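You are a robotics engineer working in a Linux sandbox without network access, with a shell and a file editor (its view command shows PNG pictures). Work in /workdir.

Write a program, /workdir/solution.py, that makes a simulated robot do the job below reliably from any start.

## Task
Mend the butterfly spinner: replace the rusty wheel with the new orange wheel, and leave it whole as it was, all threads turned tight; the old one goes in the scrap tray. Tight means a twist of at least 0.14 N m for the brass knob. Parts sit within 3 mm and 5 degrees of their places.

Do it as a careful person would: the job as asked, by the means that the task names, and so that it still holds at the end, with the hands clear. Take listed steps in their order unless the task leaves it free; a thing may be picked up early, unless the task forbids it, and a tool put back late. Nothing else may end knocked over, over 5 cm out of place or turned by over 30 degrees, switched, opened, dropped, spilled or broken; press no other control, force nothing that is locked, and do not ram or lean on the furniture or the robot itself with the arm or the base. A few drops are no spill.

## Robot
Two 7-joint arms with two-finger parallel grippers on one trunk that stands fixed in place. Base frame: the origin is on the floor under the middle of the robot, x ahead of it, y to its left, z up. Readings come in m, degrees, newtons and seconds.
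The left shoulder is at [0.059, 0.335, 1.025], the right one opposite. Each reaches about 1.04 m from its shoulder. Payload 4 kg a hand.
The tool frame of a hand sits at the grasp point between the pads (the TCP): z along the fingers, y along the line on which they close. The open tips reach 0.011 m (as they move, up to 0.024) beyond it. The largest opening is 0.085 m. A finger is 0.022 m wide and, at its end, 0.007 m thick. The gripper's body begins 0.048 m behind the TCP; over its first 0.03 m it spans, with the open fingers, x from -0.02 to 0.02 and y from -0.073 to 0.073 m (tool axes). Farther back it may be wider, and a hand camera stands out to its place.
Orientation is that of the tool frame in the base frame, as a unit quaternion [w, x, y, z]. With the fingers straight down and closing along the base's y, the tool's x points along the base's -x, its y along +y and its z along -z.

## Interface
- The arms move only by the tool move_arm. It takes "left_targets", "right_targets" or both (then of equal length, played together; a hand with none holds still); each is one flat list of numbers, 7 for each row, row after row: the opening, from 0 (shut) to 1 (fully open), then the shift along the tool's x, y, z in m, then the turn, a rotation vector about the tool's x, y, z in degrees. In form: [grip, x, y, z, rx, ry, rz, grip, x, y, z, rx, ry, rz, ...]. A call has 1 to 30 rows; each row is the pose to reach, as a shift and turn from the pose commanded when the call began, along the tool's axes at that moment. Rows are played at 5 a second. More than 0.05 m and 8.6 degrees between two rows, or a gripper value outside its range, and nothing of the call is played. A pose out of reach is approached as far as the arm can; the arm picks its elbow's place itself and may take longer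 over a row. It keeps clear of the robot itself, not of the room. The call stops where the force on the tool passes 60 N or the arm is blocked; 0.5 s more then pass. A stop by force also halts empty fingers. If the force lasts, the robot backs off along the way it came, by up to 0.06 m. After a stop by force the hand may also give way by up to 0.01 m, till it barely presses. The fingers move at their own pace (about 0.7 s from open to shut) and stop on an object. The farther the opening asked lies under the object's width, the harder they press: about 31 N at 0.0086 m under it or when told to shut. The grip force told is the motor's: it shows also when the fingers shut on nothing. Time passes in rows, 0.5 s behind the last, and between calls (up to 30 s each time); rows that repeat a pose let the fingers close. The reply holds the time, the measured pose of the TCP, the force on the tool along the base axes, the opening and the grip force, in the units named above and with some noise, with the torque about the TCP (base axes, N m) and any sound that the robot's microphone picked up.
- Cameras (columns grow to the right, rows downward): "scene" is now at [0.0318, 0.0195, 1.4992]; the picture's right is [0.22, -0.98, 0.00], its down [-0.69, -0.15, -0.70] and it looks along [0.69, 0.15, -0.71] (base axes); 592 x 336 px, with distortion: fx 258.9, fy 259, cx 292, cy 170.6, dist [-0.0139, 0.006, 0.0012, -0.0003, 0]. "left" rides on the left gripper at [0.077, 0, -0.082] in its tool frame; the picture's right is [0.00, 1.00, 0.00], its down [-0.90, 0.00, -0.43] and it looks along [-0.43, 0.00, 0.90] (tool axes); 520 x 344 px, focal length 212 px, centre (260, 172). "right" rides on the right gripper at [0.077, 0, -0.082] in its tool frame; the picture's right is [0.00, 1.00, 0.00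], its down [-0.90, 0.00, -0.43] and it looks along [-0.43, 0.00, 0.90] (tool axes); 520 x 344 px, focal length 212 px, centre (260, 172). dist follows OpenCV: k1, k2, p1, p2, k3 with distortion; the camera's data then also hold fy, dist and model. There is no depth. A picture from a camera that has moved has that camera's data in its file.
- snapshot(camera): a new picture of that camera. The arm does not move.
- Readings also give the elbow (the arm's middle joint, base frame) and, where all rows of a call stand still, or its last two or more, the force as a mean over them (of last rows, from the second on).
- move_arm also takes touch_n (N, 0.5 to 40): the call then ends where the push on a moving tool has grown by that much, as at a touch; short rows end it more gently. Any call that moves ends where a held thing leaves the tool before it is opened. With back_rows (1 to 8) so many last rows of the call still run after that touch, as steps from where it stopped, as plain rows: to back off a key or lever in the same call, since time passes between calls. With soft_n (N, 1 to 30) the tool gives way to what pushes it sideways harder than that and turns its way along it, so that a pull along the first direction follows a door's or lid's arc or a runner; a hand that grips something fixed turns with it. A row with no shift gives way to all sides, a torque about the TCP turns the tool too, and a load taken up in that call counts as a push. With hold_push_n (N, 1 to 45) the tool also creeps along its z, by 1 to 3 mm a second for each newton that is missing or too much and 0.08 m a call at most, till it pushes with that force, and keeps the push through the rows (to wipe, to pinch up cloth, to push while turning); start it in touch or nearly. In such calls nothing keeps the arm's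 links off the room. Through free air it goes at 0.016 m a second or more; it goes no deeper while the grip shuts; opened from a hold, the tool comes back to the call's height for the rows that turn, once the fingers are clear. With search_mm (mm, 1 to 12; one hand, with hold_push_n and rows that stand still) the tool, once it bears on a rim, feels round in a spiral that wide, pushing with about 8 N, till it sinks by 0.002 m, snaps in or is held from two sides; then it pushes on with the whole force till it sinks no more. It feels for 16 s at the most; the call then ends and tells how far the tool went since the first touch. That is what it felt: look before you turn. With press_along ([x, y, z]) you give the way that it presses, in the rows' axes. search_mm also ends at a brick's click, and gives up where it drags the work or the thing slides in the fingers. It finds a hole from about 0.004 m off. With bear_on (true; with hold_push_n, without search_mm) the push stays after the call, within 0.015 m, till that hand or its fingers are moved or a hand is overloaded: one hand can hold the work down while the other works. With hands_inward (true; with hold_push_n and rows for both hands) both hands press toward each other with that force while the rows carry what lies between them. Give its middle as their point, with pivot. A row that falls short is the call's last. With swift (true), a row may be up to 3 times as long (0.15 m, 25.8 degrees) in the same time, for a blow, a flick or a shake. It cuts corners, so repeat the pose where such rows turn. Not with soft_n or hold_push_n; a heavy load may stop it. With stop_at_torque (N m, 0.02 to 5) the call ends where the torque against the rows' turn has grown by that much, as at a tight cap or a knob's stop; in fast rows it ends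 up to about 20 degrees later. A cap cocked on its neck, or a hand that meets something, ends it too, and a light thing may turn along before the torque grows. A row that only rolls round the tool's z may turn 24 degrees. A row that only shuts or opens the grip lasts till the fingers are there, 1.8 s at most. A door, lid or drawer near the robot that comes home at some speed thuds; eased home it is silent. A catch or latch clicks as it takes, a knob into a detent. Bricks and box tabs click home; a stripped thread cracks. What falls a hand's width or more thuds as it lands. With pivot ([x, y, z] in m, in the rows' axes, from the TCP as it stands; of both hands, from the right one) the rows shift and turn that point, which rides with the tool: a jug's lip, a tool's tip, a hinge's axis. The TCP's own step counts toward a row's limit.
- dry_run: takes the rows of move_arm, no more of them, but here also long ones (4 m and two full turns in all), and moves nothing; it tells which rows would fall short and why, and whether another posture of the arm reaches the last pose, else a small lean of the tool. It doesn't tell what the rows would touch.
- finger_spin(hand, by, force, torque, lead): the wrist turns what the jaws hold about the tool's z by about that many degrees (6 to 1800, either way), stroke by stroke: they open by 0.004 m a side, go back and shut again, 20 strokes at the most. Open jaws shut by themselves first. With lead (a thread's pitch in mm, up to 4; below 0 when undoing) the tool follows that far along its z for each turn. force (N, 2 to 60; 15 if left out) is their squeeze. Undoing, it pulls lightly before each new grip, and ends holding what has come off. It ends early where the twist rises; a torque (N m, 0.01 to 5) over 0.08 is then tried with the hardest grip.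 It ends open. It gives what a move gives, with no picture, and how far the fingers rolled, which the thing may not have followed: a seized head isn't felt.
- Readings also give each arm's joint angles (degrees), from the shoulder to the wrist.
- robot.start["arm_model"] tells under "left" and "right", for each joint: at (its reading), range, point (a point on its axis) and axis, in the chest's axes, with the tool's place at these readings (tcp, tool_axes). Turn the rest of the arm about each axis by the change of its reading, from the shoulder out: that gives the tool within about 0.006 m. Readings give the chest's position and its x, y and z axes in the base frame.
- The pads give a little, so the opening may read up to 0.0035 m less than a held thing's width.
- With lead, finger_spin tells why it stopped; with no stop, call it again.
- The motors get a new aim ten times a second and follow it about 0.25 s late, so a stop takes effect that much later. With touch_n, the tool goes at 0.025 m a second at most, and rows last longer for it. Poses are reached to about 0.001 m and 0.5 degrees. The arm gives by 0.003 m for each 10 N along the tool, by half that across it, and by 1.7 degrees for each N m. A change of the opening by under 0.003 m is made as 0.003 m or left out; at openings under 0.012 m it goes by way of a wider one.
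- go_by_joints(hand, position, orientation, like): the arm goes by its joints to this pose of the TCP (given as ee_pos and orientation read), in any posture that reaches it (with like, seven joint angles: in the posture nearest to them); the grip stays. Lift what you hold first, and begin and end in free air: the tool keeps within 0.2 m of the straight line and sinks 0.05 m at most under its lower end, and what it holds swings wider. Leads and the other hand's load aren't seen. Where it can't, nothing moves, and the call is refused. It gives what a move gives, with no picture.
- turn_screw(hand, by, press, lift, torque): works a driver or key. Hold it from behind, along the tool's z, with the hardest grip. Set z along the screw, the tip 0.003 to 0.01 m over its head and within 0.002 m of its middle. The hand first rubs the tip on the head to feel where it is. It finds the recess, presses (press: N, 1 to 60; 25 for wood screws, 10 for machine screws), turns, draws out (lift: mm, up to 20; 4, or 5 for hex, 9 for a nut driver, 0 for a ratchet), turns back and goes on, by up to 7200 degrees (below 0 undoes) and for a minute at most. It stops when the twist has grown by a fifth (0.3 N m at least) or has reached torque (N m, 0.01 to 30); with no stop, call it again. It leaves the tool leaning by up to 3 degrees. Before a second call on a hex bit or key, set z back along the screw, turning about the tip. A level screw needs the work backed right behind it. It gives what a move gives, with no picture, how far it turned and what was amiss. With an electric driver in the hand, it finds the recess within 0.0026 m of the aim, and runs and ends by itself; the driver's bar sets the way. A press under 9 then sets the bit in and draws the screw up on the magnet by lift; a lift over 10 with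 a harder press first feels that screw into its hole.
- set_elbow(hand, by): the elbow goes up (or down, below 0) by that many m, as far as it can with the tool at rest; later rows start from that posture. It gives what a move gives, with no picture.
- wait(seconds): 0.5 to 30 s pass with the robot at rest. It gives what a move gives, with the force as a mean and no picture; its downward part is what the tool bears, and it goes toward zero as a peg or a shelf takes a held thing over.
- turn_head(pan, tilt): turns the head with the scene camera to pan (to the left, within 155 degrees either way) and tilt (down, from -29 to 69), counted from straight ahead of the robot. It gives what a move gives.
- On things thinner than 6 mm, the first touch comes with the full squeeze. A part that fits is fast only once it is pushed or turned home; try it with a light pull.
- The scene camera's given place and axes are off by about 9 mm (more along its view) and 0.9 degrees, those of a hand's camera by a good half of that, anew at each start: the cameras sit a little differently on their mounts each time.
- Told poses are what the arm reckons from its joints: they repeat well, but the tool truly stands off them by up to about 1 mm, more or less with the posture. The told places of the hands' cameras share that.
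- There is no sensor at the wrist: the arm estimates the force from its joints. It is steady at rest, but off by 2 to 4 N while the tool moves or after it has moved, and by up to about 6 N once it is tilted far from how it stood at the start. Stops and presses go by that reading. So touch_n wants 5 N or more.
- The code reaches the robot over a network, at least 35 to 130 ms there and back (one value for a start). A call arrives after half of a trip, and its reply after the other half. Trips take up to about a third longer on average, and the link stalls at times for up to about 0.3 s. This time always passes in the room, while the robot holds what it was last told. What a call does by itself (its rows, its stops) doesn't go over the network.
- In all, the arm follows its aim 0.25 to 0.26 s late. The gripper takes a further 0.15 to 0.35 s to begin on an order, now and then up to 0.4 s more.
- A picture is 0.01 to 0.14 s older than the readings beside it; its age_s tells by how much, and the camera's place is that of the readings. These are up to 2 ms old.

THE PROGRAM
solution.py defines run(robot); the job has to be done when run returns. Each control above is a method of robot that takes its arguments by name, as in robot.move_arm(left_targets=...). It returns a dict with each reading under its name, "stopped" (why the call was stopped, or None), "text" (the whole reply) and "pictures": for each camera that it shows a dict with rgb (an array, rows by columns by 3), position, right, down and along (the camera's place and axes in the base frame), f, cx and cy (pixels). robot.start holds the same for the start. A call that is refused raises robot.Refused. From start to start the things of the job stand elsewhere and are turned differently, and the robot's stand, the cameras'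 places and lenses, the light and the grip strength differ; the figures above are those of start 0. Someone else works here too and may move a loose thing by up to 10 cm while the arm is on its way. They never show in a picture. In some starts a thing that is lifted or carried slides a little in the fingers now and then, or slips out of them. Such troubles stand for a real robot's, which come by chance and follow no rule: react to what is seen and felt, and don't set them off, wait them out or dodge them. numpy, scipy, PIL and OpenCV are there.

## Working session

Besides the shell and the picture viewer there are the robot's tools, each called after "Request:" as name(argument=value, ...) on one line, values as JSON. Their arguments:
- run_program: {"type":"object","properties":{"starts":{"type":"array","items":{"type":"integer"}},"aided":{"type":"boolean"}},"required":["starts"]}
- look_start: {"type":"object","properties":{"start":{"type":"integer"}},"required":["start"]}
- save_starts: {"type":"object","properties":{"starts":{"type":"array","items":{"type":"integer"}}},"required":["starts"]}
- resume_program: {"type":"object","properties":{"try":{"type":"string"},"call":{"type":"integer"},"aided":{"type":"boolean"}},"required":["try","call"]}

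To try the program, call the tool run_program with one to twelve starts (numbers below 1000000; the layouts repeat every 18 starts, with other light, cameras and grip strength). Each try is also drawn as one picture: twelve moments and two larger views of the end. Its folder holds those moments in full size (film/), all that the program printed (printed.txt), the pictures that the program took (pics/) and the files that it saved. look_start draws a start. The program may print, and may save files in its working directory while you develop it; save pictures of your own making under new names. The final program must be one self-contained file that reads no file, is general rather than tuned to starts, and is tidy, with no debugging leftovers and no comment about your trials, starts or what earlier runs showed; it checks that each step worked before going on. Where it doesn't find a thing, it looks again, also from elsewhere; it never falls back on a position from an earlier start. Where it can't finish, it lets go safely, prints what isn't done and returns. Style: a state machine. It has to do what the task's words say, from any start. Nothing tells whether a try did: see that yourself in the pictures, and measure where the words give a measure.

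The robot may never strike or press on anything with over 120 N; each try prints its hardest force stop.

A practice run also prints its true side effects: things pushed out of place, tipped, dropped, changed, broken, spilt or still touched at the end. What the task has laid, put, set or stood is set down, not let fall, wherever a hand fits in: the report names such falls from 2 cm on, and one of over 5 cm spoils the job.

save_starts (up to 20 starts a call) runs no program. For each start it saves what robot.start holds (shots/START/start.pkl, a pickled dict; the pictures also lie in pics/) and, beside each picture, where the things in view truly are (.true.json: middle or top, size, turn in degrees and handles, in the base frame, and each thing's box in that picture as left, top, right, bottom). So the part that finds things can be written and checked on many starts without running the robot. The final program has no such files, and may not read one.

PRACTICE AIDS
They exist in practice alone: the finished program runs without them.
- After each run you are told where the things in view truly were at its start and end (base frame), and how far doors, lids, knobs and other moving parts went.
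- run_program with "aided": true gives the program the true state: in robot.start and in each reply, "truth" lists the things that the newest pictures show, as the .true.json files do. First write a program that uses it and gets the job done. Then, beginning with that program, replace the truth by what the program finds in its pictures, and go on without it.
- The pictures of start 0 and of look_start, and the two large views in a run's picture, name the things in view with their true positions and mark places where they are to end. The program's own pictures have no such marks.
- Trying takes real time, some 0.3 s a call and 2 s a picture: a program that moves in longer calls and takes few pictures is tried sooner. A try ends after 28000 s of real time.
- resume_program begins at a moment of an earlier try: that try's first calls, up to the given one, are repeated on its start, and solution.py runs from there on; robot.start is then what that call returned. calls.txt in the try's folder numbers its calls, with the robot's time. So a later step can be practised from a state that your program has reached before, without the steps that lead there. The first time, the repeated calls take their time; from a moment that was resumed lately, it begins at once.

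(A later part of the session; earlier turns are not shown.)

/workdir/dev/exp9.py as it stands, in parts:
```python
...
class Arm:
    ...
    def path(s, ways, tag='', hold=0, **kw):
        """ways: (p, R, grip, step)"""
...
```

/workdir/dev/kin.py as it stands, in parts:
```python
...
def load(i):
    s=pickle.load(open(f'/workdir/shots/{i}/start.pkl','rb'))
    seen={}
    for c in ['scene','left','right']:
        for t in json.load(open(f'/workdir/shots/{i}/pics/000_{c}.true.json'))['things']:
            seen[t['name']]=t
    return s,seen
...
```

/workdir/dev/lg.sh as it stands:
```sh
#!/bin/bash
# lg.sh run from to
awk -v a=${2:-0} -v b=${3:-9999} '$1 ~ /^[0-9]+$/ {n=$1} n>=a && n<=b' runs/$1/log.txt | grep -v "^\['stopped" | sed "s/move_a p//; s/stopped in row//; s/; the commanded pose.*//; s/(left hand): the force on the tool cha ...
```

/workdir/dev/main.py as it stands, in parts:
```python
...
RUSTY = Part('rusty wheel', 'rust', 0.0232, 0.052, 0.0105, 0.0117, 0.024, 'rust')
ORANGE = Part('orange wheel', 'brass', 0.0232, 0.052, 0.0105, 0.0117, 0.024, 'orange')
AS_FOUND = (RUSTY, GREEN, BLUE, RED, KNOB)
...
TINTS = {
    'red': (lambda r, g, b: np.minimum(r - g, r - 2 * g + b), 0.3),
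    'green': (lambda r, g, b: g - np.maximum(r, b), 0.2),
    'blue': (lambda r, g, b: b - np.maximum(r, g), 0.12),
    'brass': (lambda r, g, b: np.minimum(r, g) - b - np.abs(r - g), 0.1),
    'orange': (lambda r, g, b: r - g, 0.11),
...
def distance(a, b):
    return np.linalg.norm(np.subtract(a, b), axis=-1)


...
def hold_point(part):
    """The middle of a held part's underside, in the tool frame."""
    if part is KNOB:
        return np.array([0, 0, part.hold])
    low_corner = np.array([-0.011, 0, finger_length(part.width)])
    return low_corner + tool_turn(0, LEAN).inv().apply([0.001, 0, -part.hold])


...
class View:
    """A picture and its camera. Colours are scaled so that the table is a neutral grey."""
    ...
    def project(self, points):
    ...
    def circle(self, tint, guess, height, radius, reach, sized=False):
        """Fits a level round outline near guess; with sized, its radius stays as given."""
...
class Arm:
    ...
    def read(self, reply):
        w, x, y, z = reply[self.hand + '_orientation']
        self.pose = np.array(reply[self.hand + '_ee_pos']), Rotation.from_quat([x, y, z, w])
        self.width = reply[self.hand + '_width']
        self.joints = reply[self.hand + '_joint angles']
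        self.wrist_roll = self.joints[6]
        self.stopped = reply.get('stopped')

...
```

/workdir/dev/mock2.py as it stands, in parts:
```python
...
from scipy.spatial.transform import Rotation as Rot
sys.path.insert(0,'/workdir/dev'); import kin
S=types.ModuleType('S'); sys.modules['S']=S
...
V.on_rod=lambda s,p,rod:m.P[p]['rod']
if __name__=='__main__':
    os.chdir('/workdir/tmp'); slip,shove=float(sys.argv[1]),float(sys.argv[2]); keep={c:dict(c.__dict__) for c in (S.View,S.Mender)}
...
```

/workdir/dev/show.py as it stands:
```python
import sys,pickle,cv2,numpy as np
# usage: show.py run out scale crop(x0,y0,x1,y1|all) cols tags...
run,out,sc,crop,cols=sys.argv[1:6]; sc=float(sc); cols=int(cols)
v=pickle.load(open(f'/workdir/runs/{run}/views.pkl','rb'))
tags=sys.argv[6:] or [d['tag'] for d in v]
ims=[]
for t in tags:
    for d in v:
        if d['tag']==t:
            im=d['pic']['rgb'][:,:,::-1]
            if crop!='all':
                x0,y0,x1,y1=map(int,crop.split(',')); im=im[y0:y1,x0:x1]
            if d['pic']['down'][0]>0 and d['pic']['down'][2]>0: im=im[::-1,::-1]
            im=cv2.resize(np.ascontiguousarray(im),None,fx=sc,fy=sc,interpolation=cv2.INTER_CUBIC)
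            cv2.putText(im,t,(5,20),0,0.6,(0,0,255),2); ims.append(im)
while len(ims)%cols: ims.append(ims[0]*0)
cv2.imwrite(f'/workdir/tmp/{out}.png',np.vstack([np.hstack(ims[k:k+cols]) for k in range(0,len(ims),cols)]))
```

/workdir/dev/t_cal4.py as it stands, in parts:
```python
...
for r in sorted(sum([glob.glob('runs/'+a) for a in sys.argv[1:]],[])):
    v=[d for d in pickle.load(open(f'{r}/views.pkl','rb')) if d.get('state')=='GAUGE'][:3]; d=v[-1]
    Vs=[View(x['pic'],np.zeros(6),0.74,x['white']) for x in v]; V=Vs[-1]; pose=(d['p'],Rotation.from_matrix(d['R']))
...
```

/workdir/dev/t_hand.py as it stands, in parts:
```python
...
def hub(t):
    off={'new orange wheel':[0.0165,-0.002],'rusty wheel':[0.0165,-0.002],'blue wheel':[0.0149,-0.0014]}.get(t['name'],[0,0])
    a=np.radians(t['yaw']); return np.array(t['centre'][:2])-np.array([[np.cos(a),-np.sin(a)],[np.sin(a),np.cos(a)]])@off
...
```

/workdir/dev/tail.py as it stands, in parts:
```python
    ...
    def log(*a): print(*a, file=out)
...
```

Request:
run_program(starts=[108,110,112,115,117,119,122,125], aided=true)

```text
start 108: the program ran to its end; ended at 263 s after 153 calls; force stops 0; side effects: spinner old was dropped, not set down; spinner blue was dropped, not set down; spinner knob was dropped, not set down; spinner new was dropped, not set down; picture: runs/014_start108/film.png
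truly, at the start (base frame, m): cast iron spinner foot middle [0.715, 0.194, 0.812], turned -73.0 degrees; new orange wheel middle [0.693, 0.443, 0.756], turned 109.0 degrees; green bead middle [0.715, 0.194, 0.826], turned -73.0 degrees; blue wheel middle [0.729, 0.19, 0.85], turned -13.0 degrees; brass knob middle [0.715, 0.194, 0.892], turned -73.0 degrees; rusty wheel middle [0.718, 0.178, 0.807], turned -73.0 degrees; spinner scrap top [0.748, -0.08, 0.744], turned -90.0 degrees
truly, at the end (base frame, m): cast iron spinner foot middle [0.715, 0.194, 0.812], turned -73.0 degrees; new orange wheel middle [0.676, 0.351, 0.756], turned 5.0 degrees; green bead middle [0.698, 0.273, 0.758], turned -33.0 degrees; blue wheel middle [0.688, 0.296, 0.754], turned 13.0 degrees; red bead middle [0.853, 0.142, 0.747], turned 19.0 degrees; brass knob middle [0.771, 0.197, 0.778], turned 106.0 degrees; rusty wheel middle [0.705, 0.096, 0.759], turned -55.0 degrees; spinner scrap top [0.748, -0.081, 0.744], turned -90.0 degrees; leaflet middle [0.981, 0.303, 0.873], turned -96.0 degrees

start 110: the program ran to its end; ended at 215 s after 119 calls; force stops 0; side effects: none; picture: runs/014_start110/film.png
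truly, at the start (base frame, m): cast iron spinner foot middle [0.655, 0.022, 0.812], turned -113.0 degrees; new orange wheel middle [0.709, 0.28, 0.756], turned 18.0 degrees; green bead middle [0.655, 0.022, 0.826], turned -113.0 degrees; blue wheel middle [0.663, 0.01, 0.85], turned -53.0 degrees; brass knob middle [0.655, 0.022, 0.892], turned -113.0 degrees; rusty wheel middle [0.647, 0.008, 0.807], turned -113.0 degrees; spinner scrap top [0.698, -0.28, 0.744], turned -90.0 degrees
truly, at the end (base frame, m):

start 112: the program ran to its end; ended at 256 s after 153 calls; force stops 0; side effects: spinner old was dropped, not set down; picture: runs/014_start112/film.png
truly, at the start (base frame, m): cast iron spinner foot middle [0.665, -0.006, 0.812], turned -111.0 degrees; new orange wheel middle [0.629, 0.188, 0.756], turned 88.0 degrees; green bead middle [0.665, -0.006, 0.826], turned -111.0 degrees; blue wheel middle [0.673, -0.019, 0.85], turned -51.0 degrees; red bead middle [0.665, -0.006, 0.867], turned -111.0 degrees; brass knob middle [0.665, -0.006, 0.892], turned -111.0 degrees; rusty wheel middle [0.657, -0.021, 0.807], turned -111.0 degrees; spinner scrap top [0.698, -0.28, 0.744], turned -90.0 degrees
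truly, at the end (base frame, m): cast iron spinner foot middle [0.665, -0.006, 0.812], turned -111.0 degrees; new orange wheel middle [0.587, 0.03, 0.768], turned 159.0 degrees; green bead middle [0.615, 0.138, 0.754], turned 63.0 degrees; blue wheel middle [0.632, 0.077, 0.761], turned -63.0 degrees; red bead middle [0.805, 0.117, 0.75], turned 57.0 degrees; brass knob middle [0.866, 0.192, 0.757], turned -105.0 degrees; rusty wheel middle [0.672, -0.193, 0.775], turned -97.0 degrees; spinner scrap top [0.698, -0.28, 0.744], turned -90.0 degrees; scrap tray middle [0.698, -0.28, 0.752], turned -90.0 degrees; leaflet middle [0.983, 0.069, 0.873], turned -88.0 degrees

start 115: the program ran to its end; ended at 236 s after 141 calls; force stops 0; side effects: spinner new on the floor; spinner old was dropped, not set down; spinner new was dropped, not set down; spinner blue was dropped, not set down; spinner knob was dropped, not set down; picture: runs/014_start115/film.png
truly, at the start (base frame, m): cast iron spinner foot middle [0.602, 0.015, 0.812], turned -83.0 degrees; new orange wheel middle [0.757, 0.238, 0.756], turned 122.0 degrees; green bead middle [0.602, 0.015, 0.826], turned -83.0 degrees; blue wheel middle [0.615, 0.008, 0.85], turned -23.0 degrees; brass knob middle [0.602, 0.015, 0.892], turned -83.0 degrees; rusty wheel middle [0.602, -0.002, 0.807], turned -83.0 degrees; spinner scrap top [0.698, -0.23, 0.744], turned -90.0 degrees
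truly, at the end (base frame, m): cast iron spinner foot middle [0.602, 0.015, 0.812], turned -83.0 degrees; new orange wheel middle [0.609, -0.203, 0.016], turned -23.0 degrees; green bead middle [0.521, 0.11, 0.75], turned 136.0 degrees; blue wheel middle [0.588, 0.1, 0.754], turned -5.0 degrees; red bead middle [0.643, 0.208, 0.747], turned -45.0 degrees; brass knob middle [0.878, 0.073, 0.754], turned -155.0 degrees; rusty wheel middle [0.57, -0.097, 0.767], turned -39.0 degrees; spinner scrap top [0.698, -0.23, 0.744], turned -90.0 degrees

start 117: the program crashed; ended at 242 s after 142 calls; force stops 0; side effects: spinner old was dropped, not set down; picture: runs/014_start117/film.png
truly, at the start (base frame, m): cast iron spinner foot middle [0.604, 0.149, 0.812], turned -85.0 degrees; new orange wheel middle [0.743, 0.343, 0.756], turned 107.0 degrees; green bead middle [0.604, 0.149, 0.826], turned -85.0 degrees; blue wheel middle [0.617, 0.142, 0.85], turned -25.0 degrees; red bead middle [0.604, 0.149, 0.867], turned -85.0 degrees; brass knob middle [0.604, 0.149, 0.892], turned -85.0 degrees; rusty wheel middle [0.604, 0.132, 0.807], turned -85.0 degrees; spinner scrap top [0.698, -0.18, 0.744], turned -90.0 degrees; scrap tray middle [0.698, -0.18, 0.752], turned -90.0 degrees
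truly, at the end (base frame, m): cast iron spinner foot middle [0.604, 0.149, 0.812], turned -85.0 degrees; new orange wheel middle [0.743, 0.343, 0.756], turned 107.0 degrees; green bead middle [0.511, 0.065, 0.754], turned 140.0 degrees; blue wheel middle [0.565, 0.215, 0.765], turned -48.0 degrees; red bead middle [0.554, 0.249, 0.747], turned 152.0 degrees; brass knob middle [0.828, -0.01, 0.754], turned -51.0 degrees; rusty wheel middle [0.557, 0.047, 0.755], turned -109.0 degrees; spinner scrap top [0.698, -0.18, 0.744], turned -90.0 degrees; leaflet middle [1.042, 0.136, 0.873], turned -104.0 degrees
Traceback (most recent call last):
  File "solution.py", line 1034, in run
    globals().get('experiment', Mender.run)(M) if 'experiment' not in globals() else experiment(M, log, views)
                                                                                     ~~~~~~~~~~^^^^^^^^^^^^^^^
  File "solution.py", line 1067, in experiment
    M.wanted = ORANGE; M.fetch(); drop()
                       ~~~~~~~^^
  File "solution.py", line 1031, in wrapst
    try: return f()
                ~^^
  File "solution.py", line 866, in fetch
    raise Setback(f'the {part.name} does not stand where it was seen')
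<run_path>.Setback: the orange wheel does not stand where it was seen

start 119: the program ran to its end; ended at 241 s after 141 calls; force stops 0; side effects: spinner old was dropped, not set down; picture: runs/014_start119/film.png
truly, at the start (base frame, m): cast iron spinner foot middle [0.678, 0.149, 0.812], turned -128.0 degrees; new orange wheel middle [0.847, 0.491, 0.756], turned 140.0 degrees; green bead middle [0.678, 0.149, 0.826], turned -128.0 degrees; blue wheel middle [0.682, 0.135, 0.85], turned -68.0 degrees; brass knob middle [0.678, 0.149, 0.892], turned -128.0 degrees; rusty wheel middle [0.666, 0.137, 0.807], turned -128.0 degrees; spinner scrap top [0.748, -0.13, 0.744], turned -90.0 degrees
truly, at the end (base frame, m): cast iron spinner foot middle [0.678, 0.149, 0.812], turned -128.0 degrees; new orange wheel middle [0.847, 0.491, 0.756], turned 140.0 degrees; green bead middle [0.718, 0.274, 0.75], turned -164.0 degrees; blue wheel middle [0.686, 0.209, 0.782], turned 85.0 degrees; red bead middle [0.729, 0.378, 0.747], turned -30.0 degrees; brass knob middle [0.784, 0.324, 0.754], turned 168.0 degrees; rusty wheel middle [0.679, 0.121, 0.819], turned -119.0 degrees; spinner scrap top [0.748, -0.13, 0.744], turned -90.0 degrees; scrap tray middle [0.748, -0.13, 0.752], turned -90.0 degrees; leaflet middle [1.058, 0.117, 0.873], turned -94.0 degrees

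start 122: the program ran to its end; ended at 206 s after 114 calls; force stops 0; side effects: none; picture: runs/014_start122/film.png
truly, at the start (base frame, m): cast iron spinner foot middle [0.67, 0.21, 0.812], turned -48.0 degrees; new orange wheel middle [0.734, 0.563, 0.756], turned -56.0 degrees; green bead middle [0.67, 0.21, 0.826], turned -48.0 degrees; blue wheel middle [0.685, 0.212, 0.85], turned 12.0 degrees; red bead middle [0.67, 0.21, 0.867], turned -48.0 degrees; brass knob middle [0.67, 0.21, 0.892], turned -48.0 degrees; rusty wheel middle [0.68, 0.197, 0.807], turned -48.0 degrees; spinner scrap top [0.748, -0.08, 0.744], turned -90.0 degrees
truly, at the end (base frame, m):

start 125: the program crashed; ended at 190 s after 95 calls; force stops 0; side effects: none; picture: runs/014_start125/film.png
truly, at the start (base frame, m): cast iron spinner foot middle [0.604, 0.033, 0.812], turned -28.0 degrees; new orange wheel middle [0.64, 0.46, 0.756], turned 119.0 degrees; green bead middle [0.604, 0.033, 0.826], turned -28.0 degrees; blue wheel middle [0.617, 0.04, 0.85], turned 32.0 degrees; red bead middle [0.604, 0.033, 0.867], turned -28.0 degrees; brass knob middle [0.604, 0.033, 0.892], turned -28.0 degrees; rusty wheel middle [0.618, 0.023, 0.807], turned -28.0 degrees; spinner scrap top [0.698, -0.23, 0.744], turned -90.0 degrees
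truly, at the end (base frame, m): cast iron spinner foot middle [0.604, 0.033, 0.812], turned -28.0 degrees; new orange wheel middle [0.64, 0.46, 0.756], turned 119.0 degrees; green bead middle [0.604, 0.033, 0.826], turned -16.0 degrees; blue wheel middle [0.616, 0.042, 0.85], turned 43.0 degrees; red bead middle [0.829, 0.217, 0.747], turned -66.0 degrees; brass knob middle [0.7, 0.241, 0.754], turned -102.0 degrees; rusty wheel middle [0.62, 0.029, 0.807], turned -7.0 degrees; spinner scrap top [0.698, -0.23, 0.744], turned -90.0 degrees; scrap tray middle [0.698, -0.23, 0.752], turned -90.0 degrees
Traceback (most recent call last):
  File "solution.py", line 1034, in run
    globals().get('experiment', Mender.run)(M) if 'experiment' not in globals() else experiment(M, log, views)
                                                                                     ~~~~~~~~~~^^^^^^^^^^^^^^^
  File "solution.py", line 1066, in experiment
    M.inspect(); M.take()
                 ~~~~~~^^
  File "solution.py", line 1031, in wrapst
    try: return f()
                ~^^
  File "solution.py", line 826, in take
    self.move(self.arm.raised(CARRY_HEIGHT - part.seat), stride=0.02)
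    ~~~~~~~~~^^^^^^^^^^^^^^^^^^^^^^^^^^^^^^^^^^^^^^^^^^^^^^^^^^^^^^^^
  File "solution.py", line 554, in move
    self.check_stop()
    ~~~~~~~~~~~~~~~^^
  File "solution.py", line 548, in check_stop
    self.check()
    ~~~~~~~~~~^^
  File "solution.py", line 541, in check
    raise Setback(f'the {part.name} slipped out of the fingers')
<run_path>.Setback: the blue wheel slipped out of the fingers
```

```bash
cd /workdir; grep -h "DROP\|!!" runs/014*/log.txt | sed 's/array//g; s/np.float64//g; s/\[[^]]*\] (/(/; s/  */ /g' | sort -k2,2 -s; dev/lg.sh 014_start125 88 96; dev/lg.sh 014_start125 0 4; dev/lg.sh 014_start117 138 143; grep -c go_by runs/014*/log.txt
```

```text
!! Setback('the orange wheel does not stand where it was seen')
!! Setback('the blue wheel slipped out of the fingers')
DROP blue wheel ((0.1), False) 4 (([-0.029, 0.092, 0.014]), 4.0, 0)
DROP blue wheel ((0.1), False) 4 (([0.04 , 0.114, 0.014]), -64.0, 0)
DROP blue wheel ((0.05), False) 4 (([-0.028, 0.078, 0.022]), -62.0, 20)
DROP blue wheel ((0.02), False) 4 (([-0.023, 0.086, 0.014]), -3.0, 0)
DROP blue wheel ((0.035), True) 4 (([-0.032, 0.053, 0.047]), -47.0, 52)
DROP blue wheel ((0.02), False) 4 (([-0.012, 0.085, 0.08 ]), 92.0, 156)
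DROP blue wheel ((0.05), False) 4 (([-0.043, 0.09 , 0.014]), -1.0, 0)
DROP brass knob ((0.02), False) 4 (([0.053, 0.004, 0.039]), 104.0, 19)
DROP brass knob ((0.07), False) 4 (([0.058, 0.133, 0.017]), -11.0, 0)
DROP brass knob ((0.05), False) 4 (([0.201, 0.198, 0.017]), -105.0, 0)
DROP brass knob ((0.02), True) 4 (([0.275, 0.057, 0.014]), -155.0, 90)
DROP brass knob ((0.02), True) 4 (([ 0.223, -0.16 , 0.014]), -51.0, 90)
DROP brass knob ((0.02), False) 4 (([0.106, 0.175, 0.014]), 166.0, 90)
DROP brass knob ((0.07), True) 4 (([ 0.229, -0.046, 0.014]), -42.0, 90)
DROP brass knob ((0.05), True) 4 (([0.095, 0.207, 0.014]), -102.0, 90)
DROP green bead ((0.035), True) 4 (([-0.02 , 0.079, 0.022]), -46.0, 143)
DROP green bead ((0.035), True) 4 (([ 0. , -0. , 0.086]), -111.0, 0)
DROP green bead ((0.035), True) 4 (([-0.033, 0.12 , 0.026]), -15.0, 145)
DROP green bead ((0.05), True) 4 (([-0.081, 0.095, 0.01 ]), 136.0, 0)
DROP green bead ((0.02), False) 4 (([-0.085, -0.059, 0.014]), 87.0, 90)
DROP green bead ((0.16), True) 4 (([0.04 , 0.126, 0.01 ]), -164.0, 0)
DROP green bead ((0.05), False) 4 (([-0.001, -0. , 0.086]), -41.0, 0)
DROP orange wheel ((0.05), False) 4 (([-0.039, 0.159, 0.016]), 5.0, 180)
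DROP orange wheel ((0.035), False) 4 (([-0.078, 0.036, 0.028]), 159.0, 21)
DROP orange wheel ((0.16), True) 4 (([ 0.007, -0.219, -0.724]), -23.0, 0)
DROP red bead ((0.1), True) 4 (([ 0.138, -0.05 , 0.007]), 19.0, 180)
DROP red bead ((0.16), True) 4 (([0.029, 0.172, 0.007]), 128.0, 180)
DROP red bead ((0.1), False) 4 (([0.14 , 0.123, 0.01 ]), 57.0, 90)
DROP red bead ((0.07), True) 4 (([0.04 , 0.192, 0.007]), -45.0, 0)
DROP red bead ((0.05), True) 4 (([-0.045, 0.096, 0.007]), 151.0, 180)
DROP red bead ((0.02), True) 4 (([0.051, 0.23 , 0.007]), -30.0, 0)
DROP red bead ((0.07), False) 4 (([0.093, 0.223, 0.007]), 0.0, 0)
DROP red bead ((0.035), False) 4 (([0.225, 0.183, 0.007]), -66.0, 0)
DROP rusty wheel ((0.05), False) 4 (([-0.01 , -0.096, 0.019]), -55.0, 23)
DROP rusty wheel ((0.16), True) 4 (([ 0.007, -0.187, 0.035]), -97.0, 45)
DROP rusty wheel ((0.1), True) 4 (([-0.032, -0.113, 0.027]), -39.0, 16)
DROP rusty wheel ((0.05), True) 4 (([-0.049, -0.102, 0.015]), -109.0, 0)
DROP rusty wheel ((0.035), False) 4 (([ 0.001, -0.027, 0.079]), -119.0, 59)
 88 181.0 [594.5,37.1,949.2] F [-3.4,1.6,-0.7] w 85.1 j [17,29,-23,104,64,23,-70] e 1.39 
 89 pic 
 = foot ('',[603.5,32.5])
 = wheel_yaw ('blue wheel',39.9)
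## TAKE 
 90 182.4 [596.8,34.4,932.8] F [-2.9,2.2,0.2] w 38.8 j [19,30,-20,105,67,20,-74] e 1.39 
 91 183.4 [596.9,34.3,893.2] F [-3.2,1.2,-1.4] w 38.8 j [27,33,-9,108,81,14,-90] e 1.38 
 92 185.7 [597.0,34.8,873.5] F [-3.8,1.5,-0.7] w 38.8 j [30,35,-5,109,94,11,-104] e 1.37 t9 
 93 186.9 [597.1,36.0,872.7] F [-4.7,3.6,0.1] w 24.1 j [30,35,-5,109,94,11,-105] e 1.37 
 94 188.2 [597.0,34.9,933.0] F [-2.0,0.6,-1.6] w 0.0 j [20,30,-18,105,66,19,-73] e 1.39 3 (left hand): the held thing left the tool
 95 189.5 wait p [596.7,34.6,933.1] F [-3.4,0.6,0.1] w 0.0 j [20,30,-18,105,66,19,-74] e 1.39 {'seconds': 0.7} 
!! Setback('the blue wheel slipped out of the fingers')
## SURVEY 
 1 2.3 [438.5,139.9,1104.6] F [-2.2,2.6,-0.3] w 85.1 j [-0,19,-39,77,12,88,142] e 1.42 
 2 11.5 go_by_ p [515.0,199.7,1083.2] F [-3.5,0.3,0.6] w 85.1 j [17,6,-5,98,12,53,-27] e 1.44 {'hand': 'left','position': [0.5148689978609153,0.2,1.0831411553089607],'orientation': [np.float
 3 12.3 [514.8,200.7,1083.0] F [-1.8,1.1,-0.9] w 85.1 j [17,6,-5,98,12,52,-28] e 1.44 
 4 pic spinfoot [604,33,812] -28 0; oranwhee [640,460,756] 119 0; greebead [604,33,826] -28 0; bluewhee [617,40,850] 32 0; redbead [604,33,867] -28 0; brasknob [604,33,892] -28 0; rustwhee [
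 = find_wheel ('blue wheel',[609.0,28.0])
 = find_tray ('',[708.0,-224.0])
 = find_wheel ('orange wheel',[651.0,445.0])
## GAUGE 
 138 pic 
## FETCH 
 139 239.6 [687.6,316.5,946.9] F [-0.8,-3.2,0.0] w 85.1 j [2,29,-5,101,43,17,-53] e 1.39 
 140 pic 
 = find_wheel ('orange wheel',[750.0,331.0])
 = body ('orange wheel',[743.5,329.0])
 = wheel_yaw ('orange wheel',-13.1)
 = headings [-28.5,19.7]
 141 242.2 [733.7,332.5,802.9] F [0.5,1.0,-1.5] w 43.7 j [-38,62,-50,91,65,17,-11] e 1.22 
 142 pic 
 = body ('orange wheel',None)
!! Setback('the orange wheel does not stand where it was seen')
runs/014_start108/log.txt:1
runs/014_start110/log.txt:1
runs/014_start112/log.txt:1
runs/014_start115/log.txt:1
runs/014_start117/log.txt:1
runs/014_start119/log.txt:1
runs/014_start122/log.txt:1
runs/014_start125/log.txt:1
```

```bash
cd /workdir && cat > dev/drops.py <<'E'
import sys; sys.path.insert(0,'/workdir/dev')
import pickle,numpy as np,glob,re
from main import *
P={p.name:p for p in AS_FOUND+(ORANGE,)}
def drops(pat='014_*'):
    out=[]
    for r in sorted(glob.glob('/workdir/runs/'+pat)):
        vs={d['tag']:d for d in pickle.load(open(f'{r}/views.pkl','rb'))}; L=open(f'{r}/log.txt').read().split('\n'); T={}
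        for i,l in enumerate(L):
            if not l.startswith('DROP'): continue
            part=P[' '.join(l.split()[1:3])]; tags=[L[i-1].split()[0]]
            for m in L[i+1:]:
                if m.startswith('##'): break
                if ' pic' in m: tags.append(m.split()[0])
            name={'orange wheel':'new orange wheel'}.get(part.name,part.name)
            t=[vs[k]['truth'][name] for k in tags if name in vs[k]['truth']]
            out.append(dict(run=r[-3:],part=part,views=[vs[k] for k in tags],truth=t[-1] if t else None))
    return out
def view(d): return View(d['pic'],d['mount'],d['table'],d['white'])
if __name__=='__main__':
    ims=[]
    for x in drops():
        t=x['truth']
        if len(x['views'])<4 or (t['tilt'] in (0,180) and not (x['part'].wings and t['tilt'])): continue
        d=x['views'][-1]; V=view(d); c=V.project(np.array(t['centre'])).astype(int); h=60 if x['part'].wings else 30
        im=cv2.resize(cv2.getRectSubPix(d['pic']['rgb'][:,:,::-1].copy(),(2*h,2*h),(float(c[0]),float(c[1]))),(256,256),interpolation=cv2.INTER_CUBIC)
        cv2.putText(im,f"{x['run']} {d['tag']} t{t['tilt']} z{t['centre'][2]-.74:.3f}",(3,15),0,0.5,(0,0,255),1); ims.append(im)
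    while len(ims)%5: ims.append(ims[0]*0)
    cv2.imwrite('/workdir/tmp/a.png',np.vstack([np.hstack(ims[k:k+5]) for k in range(0,len(ims),5)]))
    print(drops()[0]['truth'])
E
python3 dev/drops.py; python3 dev/show.py 014_start117 b 1 all 2 140 142
```

```text
Traceback (most recent call last):
  File "/workdir/dev/drops.py", line 24, in <module>
    if len(x['views'])<4 or (t['tilt'] in (0,180) and not (x['part'].wings and t['tilt'])): continue
                             ~^^^^^^^^
TypeError: 'NoneType' object is not subscriptable
```

View /workdir/tmp/a.png

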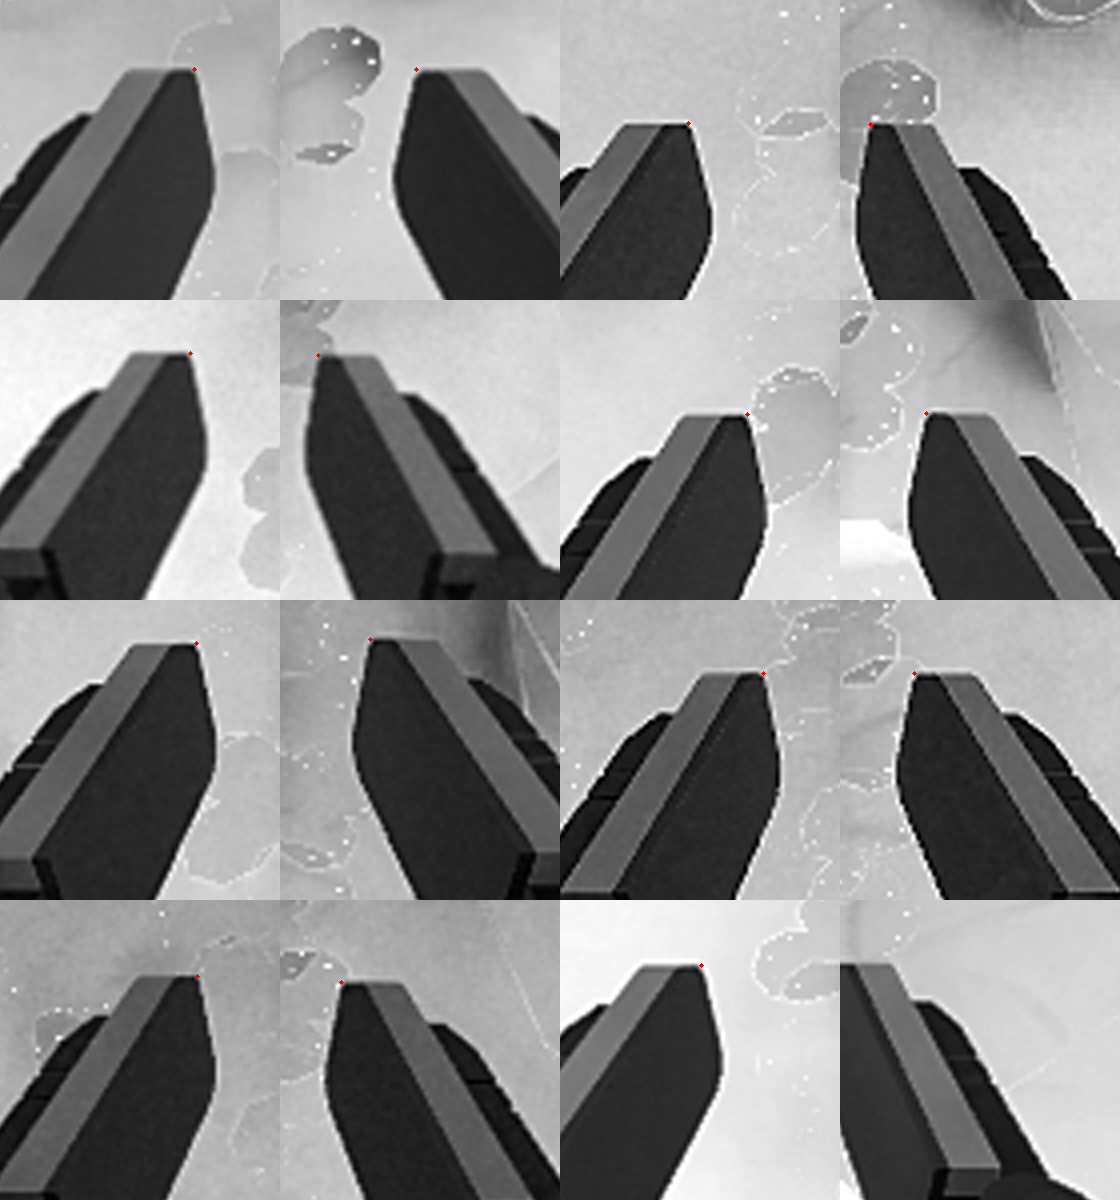

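View /workdir/tmp/b.png

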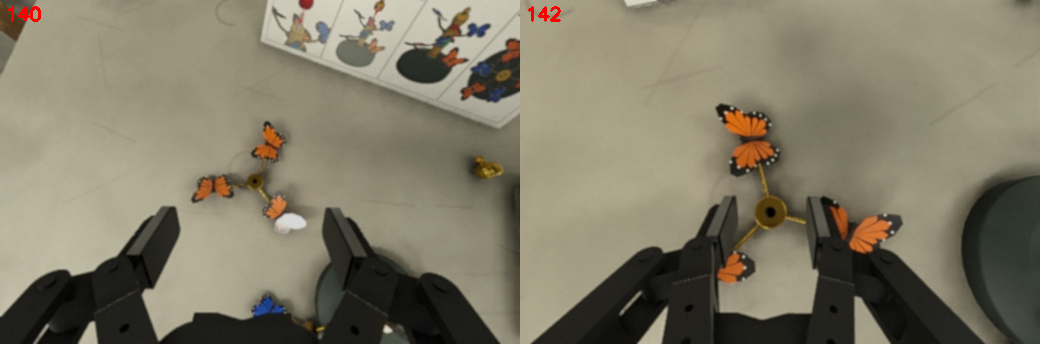

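```bash
cd /workdir && sed -i "s/if len(x\['views'\])<4 or (t/if not t or len(x['views'])<4 or (t/" dev/drops.py && python3 dev/drops.py; cat > dev/t_body.py <<'E'
import sys; sys.path.insert(0,'/workdir/dev')
import main
from drops import *
from t_hand import hub
main.TINTS['gold']=(lambda r,g,b:(np.minimum(r,g)-b)/(r+g+b+0.25)*2,0.1)
main.TINTS['gold2']=(lambda r,g,b:(0.5*(r+g)-b)/(r+g+b+0.25)*2,0.1)
res={}
for r in sorted(glob.glob('runs/012_*')+glob.glob('runs/014_*')):
    if r.endswith('012_start75'): continue
    for d in pickle.load(open(f'{r}/views.pkl','rb')):
        if d['state'] not in('FETCH','THREAD'): continue
        V=view(d)
        for name,t in d['truth'].items():
            part=P.get(name.replace('new ',''))
            if part is None or part is RUSTY or t['tilt']>3: continue
            c=hub(t)
            if distance(c,V.position[:2])>0.07: continue
            if d['held']:
                if d['held']!=part.name: continue
                h=(d['p']+Rotation.from_matrix(d['R']).apply(hold_point(part)))[2]-d['table']; kind='hand'
            elif t['centre'][2]>0.76: continue
            else: h=0; kind='close' if V.position[2]<0.95 else 'high'
            for tint in ([part.tint,'dark','gold','gold2'] if part.tint=='brass' else [part.tint,'dark']):
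                f=V.circle(tint,c+0.003,h+part.outline,part.radius,0.01)
                res.setdefault(('hub' if part.wings else part.name,kind,tint),[]).append([f.seen,f.radius/part.radius,*((f.middle-c)*1e3)])
for k in sorted(res):
    a=np.array(res[k]); print(k,len(a),'seen',np.percentile(a[:,0],[0,10,50]).round(2),'r',np.percentile(a[:,1],[0,50,100]).round(2),'err',np.percentile(np.hypot(a[:,2],a[:,3]),[50,90,100]).round(1))
E
python3 dev/t_body.py
```

```text
{'name': 'brass knob', 'centre': [0.768, 0.197, 0.779], 'size': [0.028, 0.028, 0.034], 'yaw': 104.0, 'tilt': 19, 'foot_top_z': [0.758, 0.8]}
('brass knob', 'close', 'brass') 3 seen [0.73 0.77 0.92] r [1.01 1.01 1.01] err [1.  1.6 1.8]
('brass knob', 'close', 'dark') 3 seen [0.83 0.85 0.9 ] r [1.04 1.04 1.05] err [1.  1.5 1.6]
('brass knob', 'close', 'gold') 3 seen [0.89 0.9  0.93] r [1.03 1.03 1.04] err [1.  1.6 1.7]
('brass knob', 'close', 'gold2') 3 seen [0.89 0.9  0.92] r [1.03 1.03 1.04] err [1.  1.6 1.7]
('brass knob', 'high', 'brass') 4 seen [0.86 0.87 0.94] r [1.01 1.02 1.04] err [1.1 1.4 1.5]
('brass knob', 'high', 'dark') 4 seen [0.97 0.97 0.99] r [1.06 1.07 1.08] err [1.  1.4 1.4]
('brass knob', 'high', 'gold') 4 seen [0.97 0.97 0.99] r [1.03 1.04 1.06] err [1.  1.4 1.4]
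('brass knob', 'high', 'gold2') 4 seen [0.97 0.97 0.99] r [1.03 1.04 1.06] err [1.  1.4 1.4]
('green bead', 'close', 'dark') 5 seen [1. 1. 1.] r [0.98 0.98 1.  ] err [0.8 0.9 0.9]
('green bead', 'close', 'green') 5 seen [1. 1. 1.] r [1. 1. 1.] err [0.7 0.9 0.9]
('green bead', 'hand', 'dark') 7 seen [0.82 0.82 0.84] r [0.98 0.99 0.99] err [0.9 1.1 1.3]
('green bead', 'hand', 'green') 7 seen [0.67 0.67 0.73] r [1.   1.   1.01] err [0.9 1.1 1.3]
('green bead', 'high', 'dark') 5 seen [0.97 0.97 1.  ] r [0.98 0.99 1.  ] err [0.8 1.3 1.4]
('green bead', 'high', 'green') 5 seen [1. 1. 1.] r [0.99 0.99 0.99] err [0.7 1.  1.2]
('hub', 'close', 'brass') 15 seen [0.63 0.66 0.77] r [0.99 1.   1.01] err [1.9 2.9 3. ]
('hub', 'close', 'dark') 15 seen [0.73 0.78 0.88] r [0.93 0.96 0.97] err [2.1 2.8 3.3]
('hub', 'close', 'gold') 15 seen [0.84 0.9  0.97] r [0.94 0.95 0.96] err [2.  2.8 3.1]
('hub', 'close', 'gold2') 15 seen [0.87 0.9  0.97] r [0.94 0.95 0.96] err [2.  2.8 3.2]
('hub', 'hand', 'brass') 11 seen [0.39 0.4  0.44] r [1.   1.03 1.05] err [1.8 2.1 2.1]
('hub', 'hand', 'dark') 11 seen [0.58 0.66 0.74] r [0.96 0.96 0.97] err [2.4 2.8 2.8]
('hub', 'hand', 'gold') 11 seen [0.4  0.52 0.76] r [0.94 0.95 1.02] err [2.  2.6 2.6]
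('hub', 'hand', 'gold2') 11 seen [0.72 0.72 0.83] r [0.94 0.95 0.97] err [2.3 2.7 2.7]
('hub', 'high', 'brass') 17 seen [0.53 0.72 0.88] r [0.96 0.98 1.  ] err [2.3 3.3 3.4]
('hub', 'high', 'dark') 17 seen [0.66 0.72 0.83] r [0.9  0.96 1.03] err [2.  3.1 3.6]
('hub', 'high', 'gold') 17 seen [0.78 0.82 0.92] r [0.87 0.95 1.01] err [2.1 3.  3.2]
('hub', 'high', 'gold2') 17 seen [0.8  0.83 0.92] r [0.87 0.95 1.01] err [2.1 3.  3.1]
('red bead', 'close', 'dark') 4 seen [1. 1. 1.] r [0.97 0.98 0.98] err [1.  1.3 1.3]
('red bead', 'close', 'red') 4 seen [1. 1. 1.] r [0.98 0.99 1.  ] err [1.  1.3 1.3]
('red bead', 'hand', 'dark') 7 seen [0.87 0.89 0.93] r [0.97 0.98 0.98] err [1.  1.2 1.4]
('red bead', 'hand', 'red') 7 seen [0.6  0.62 0.64] r [1.   1.01 1.01] err [1.  1.1 1.3]
('red bead', 'high', 'dark') 4 seen [1. 1. 1.] r [0.98 0.98 0.99] err [0.6 1.2 1.4]
('red bead', 'high', 'red') 4 seen [1. 1. 1.] r [0.96 0.96 0.98] err [0.7 1.3 1.4]
```

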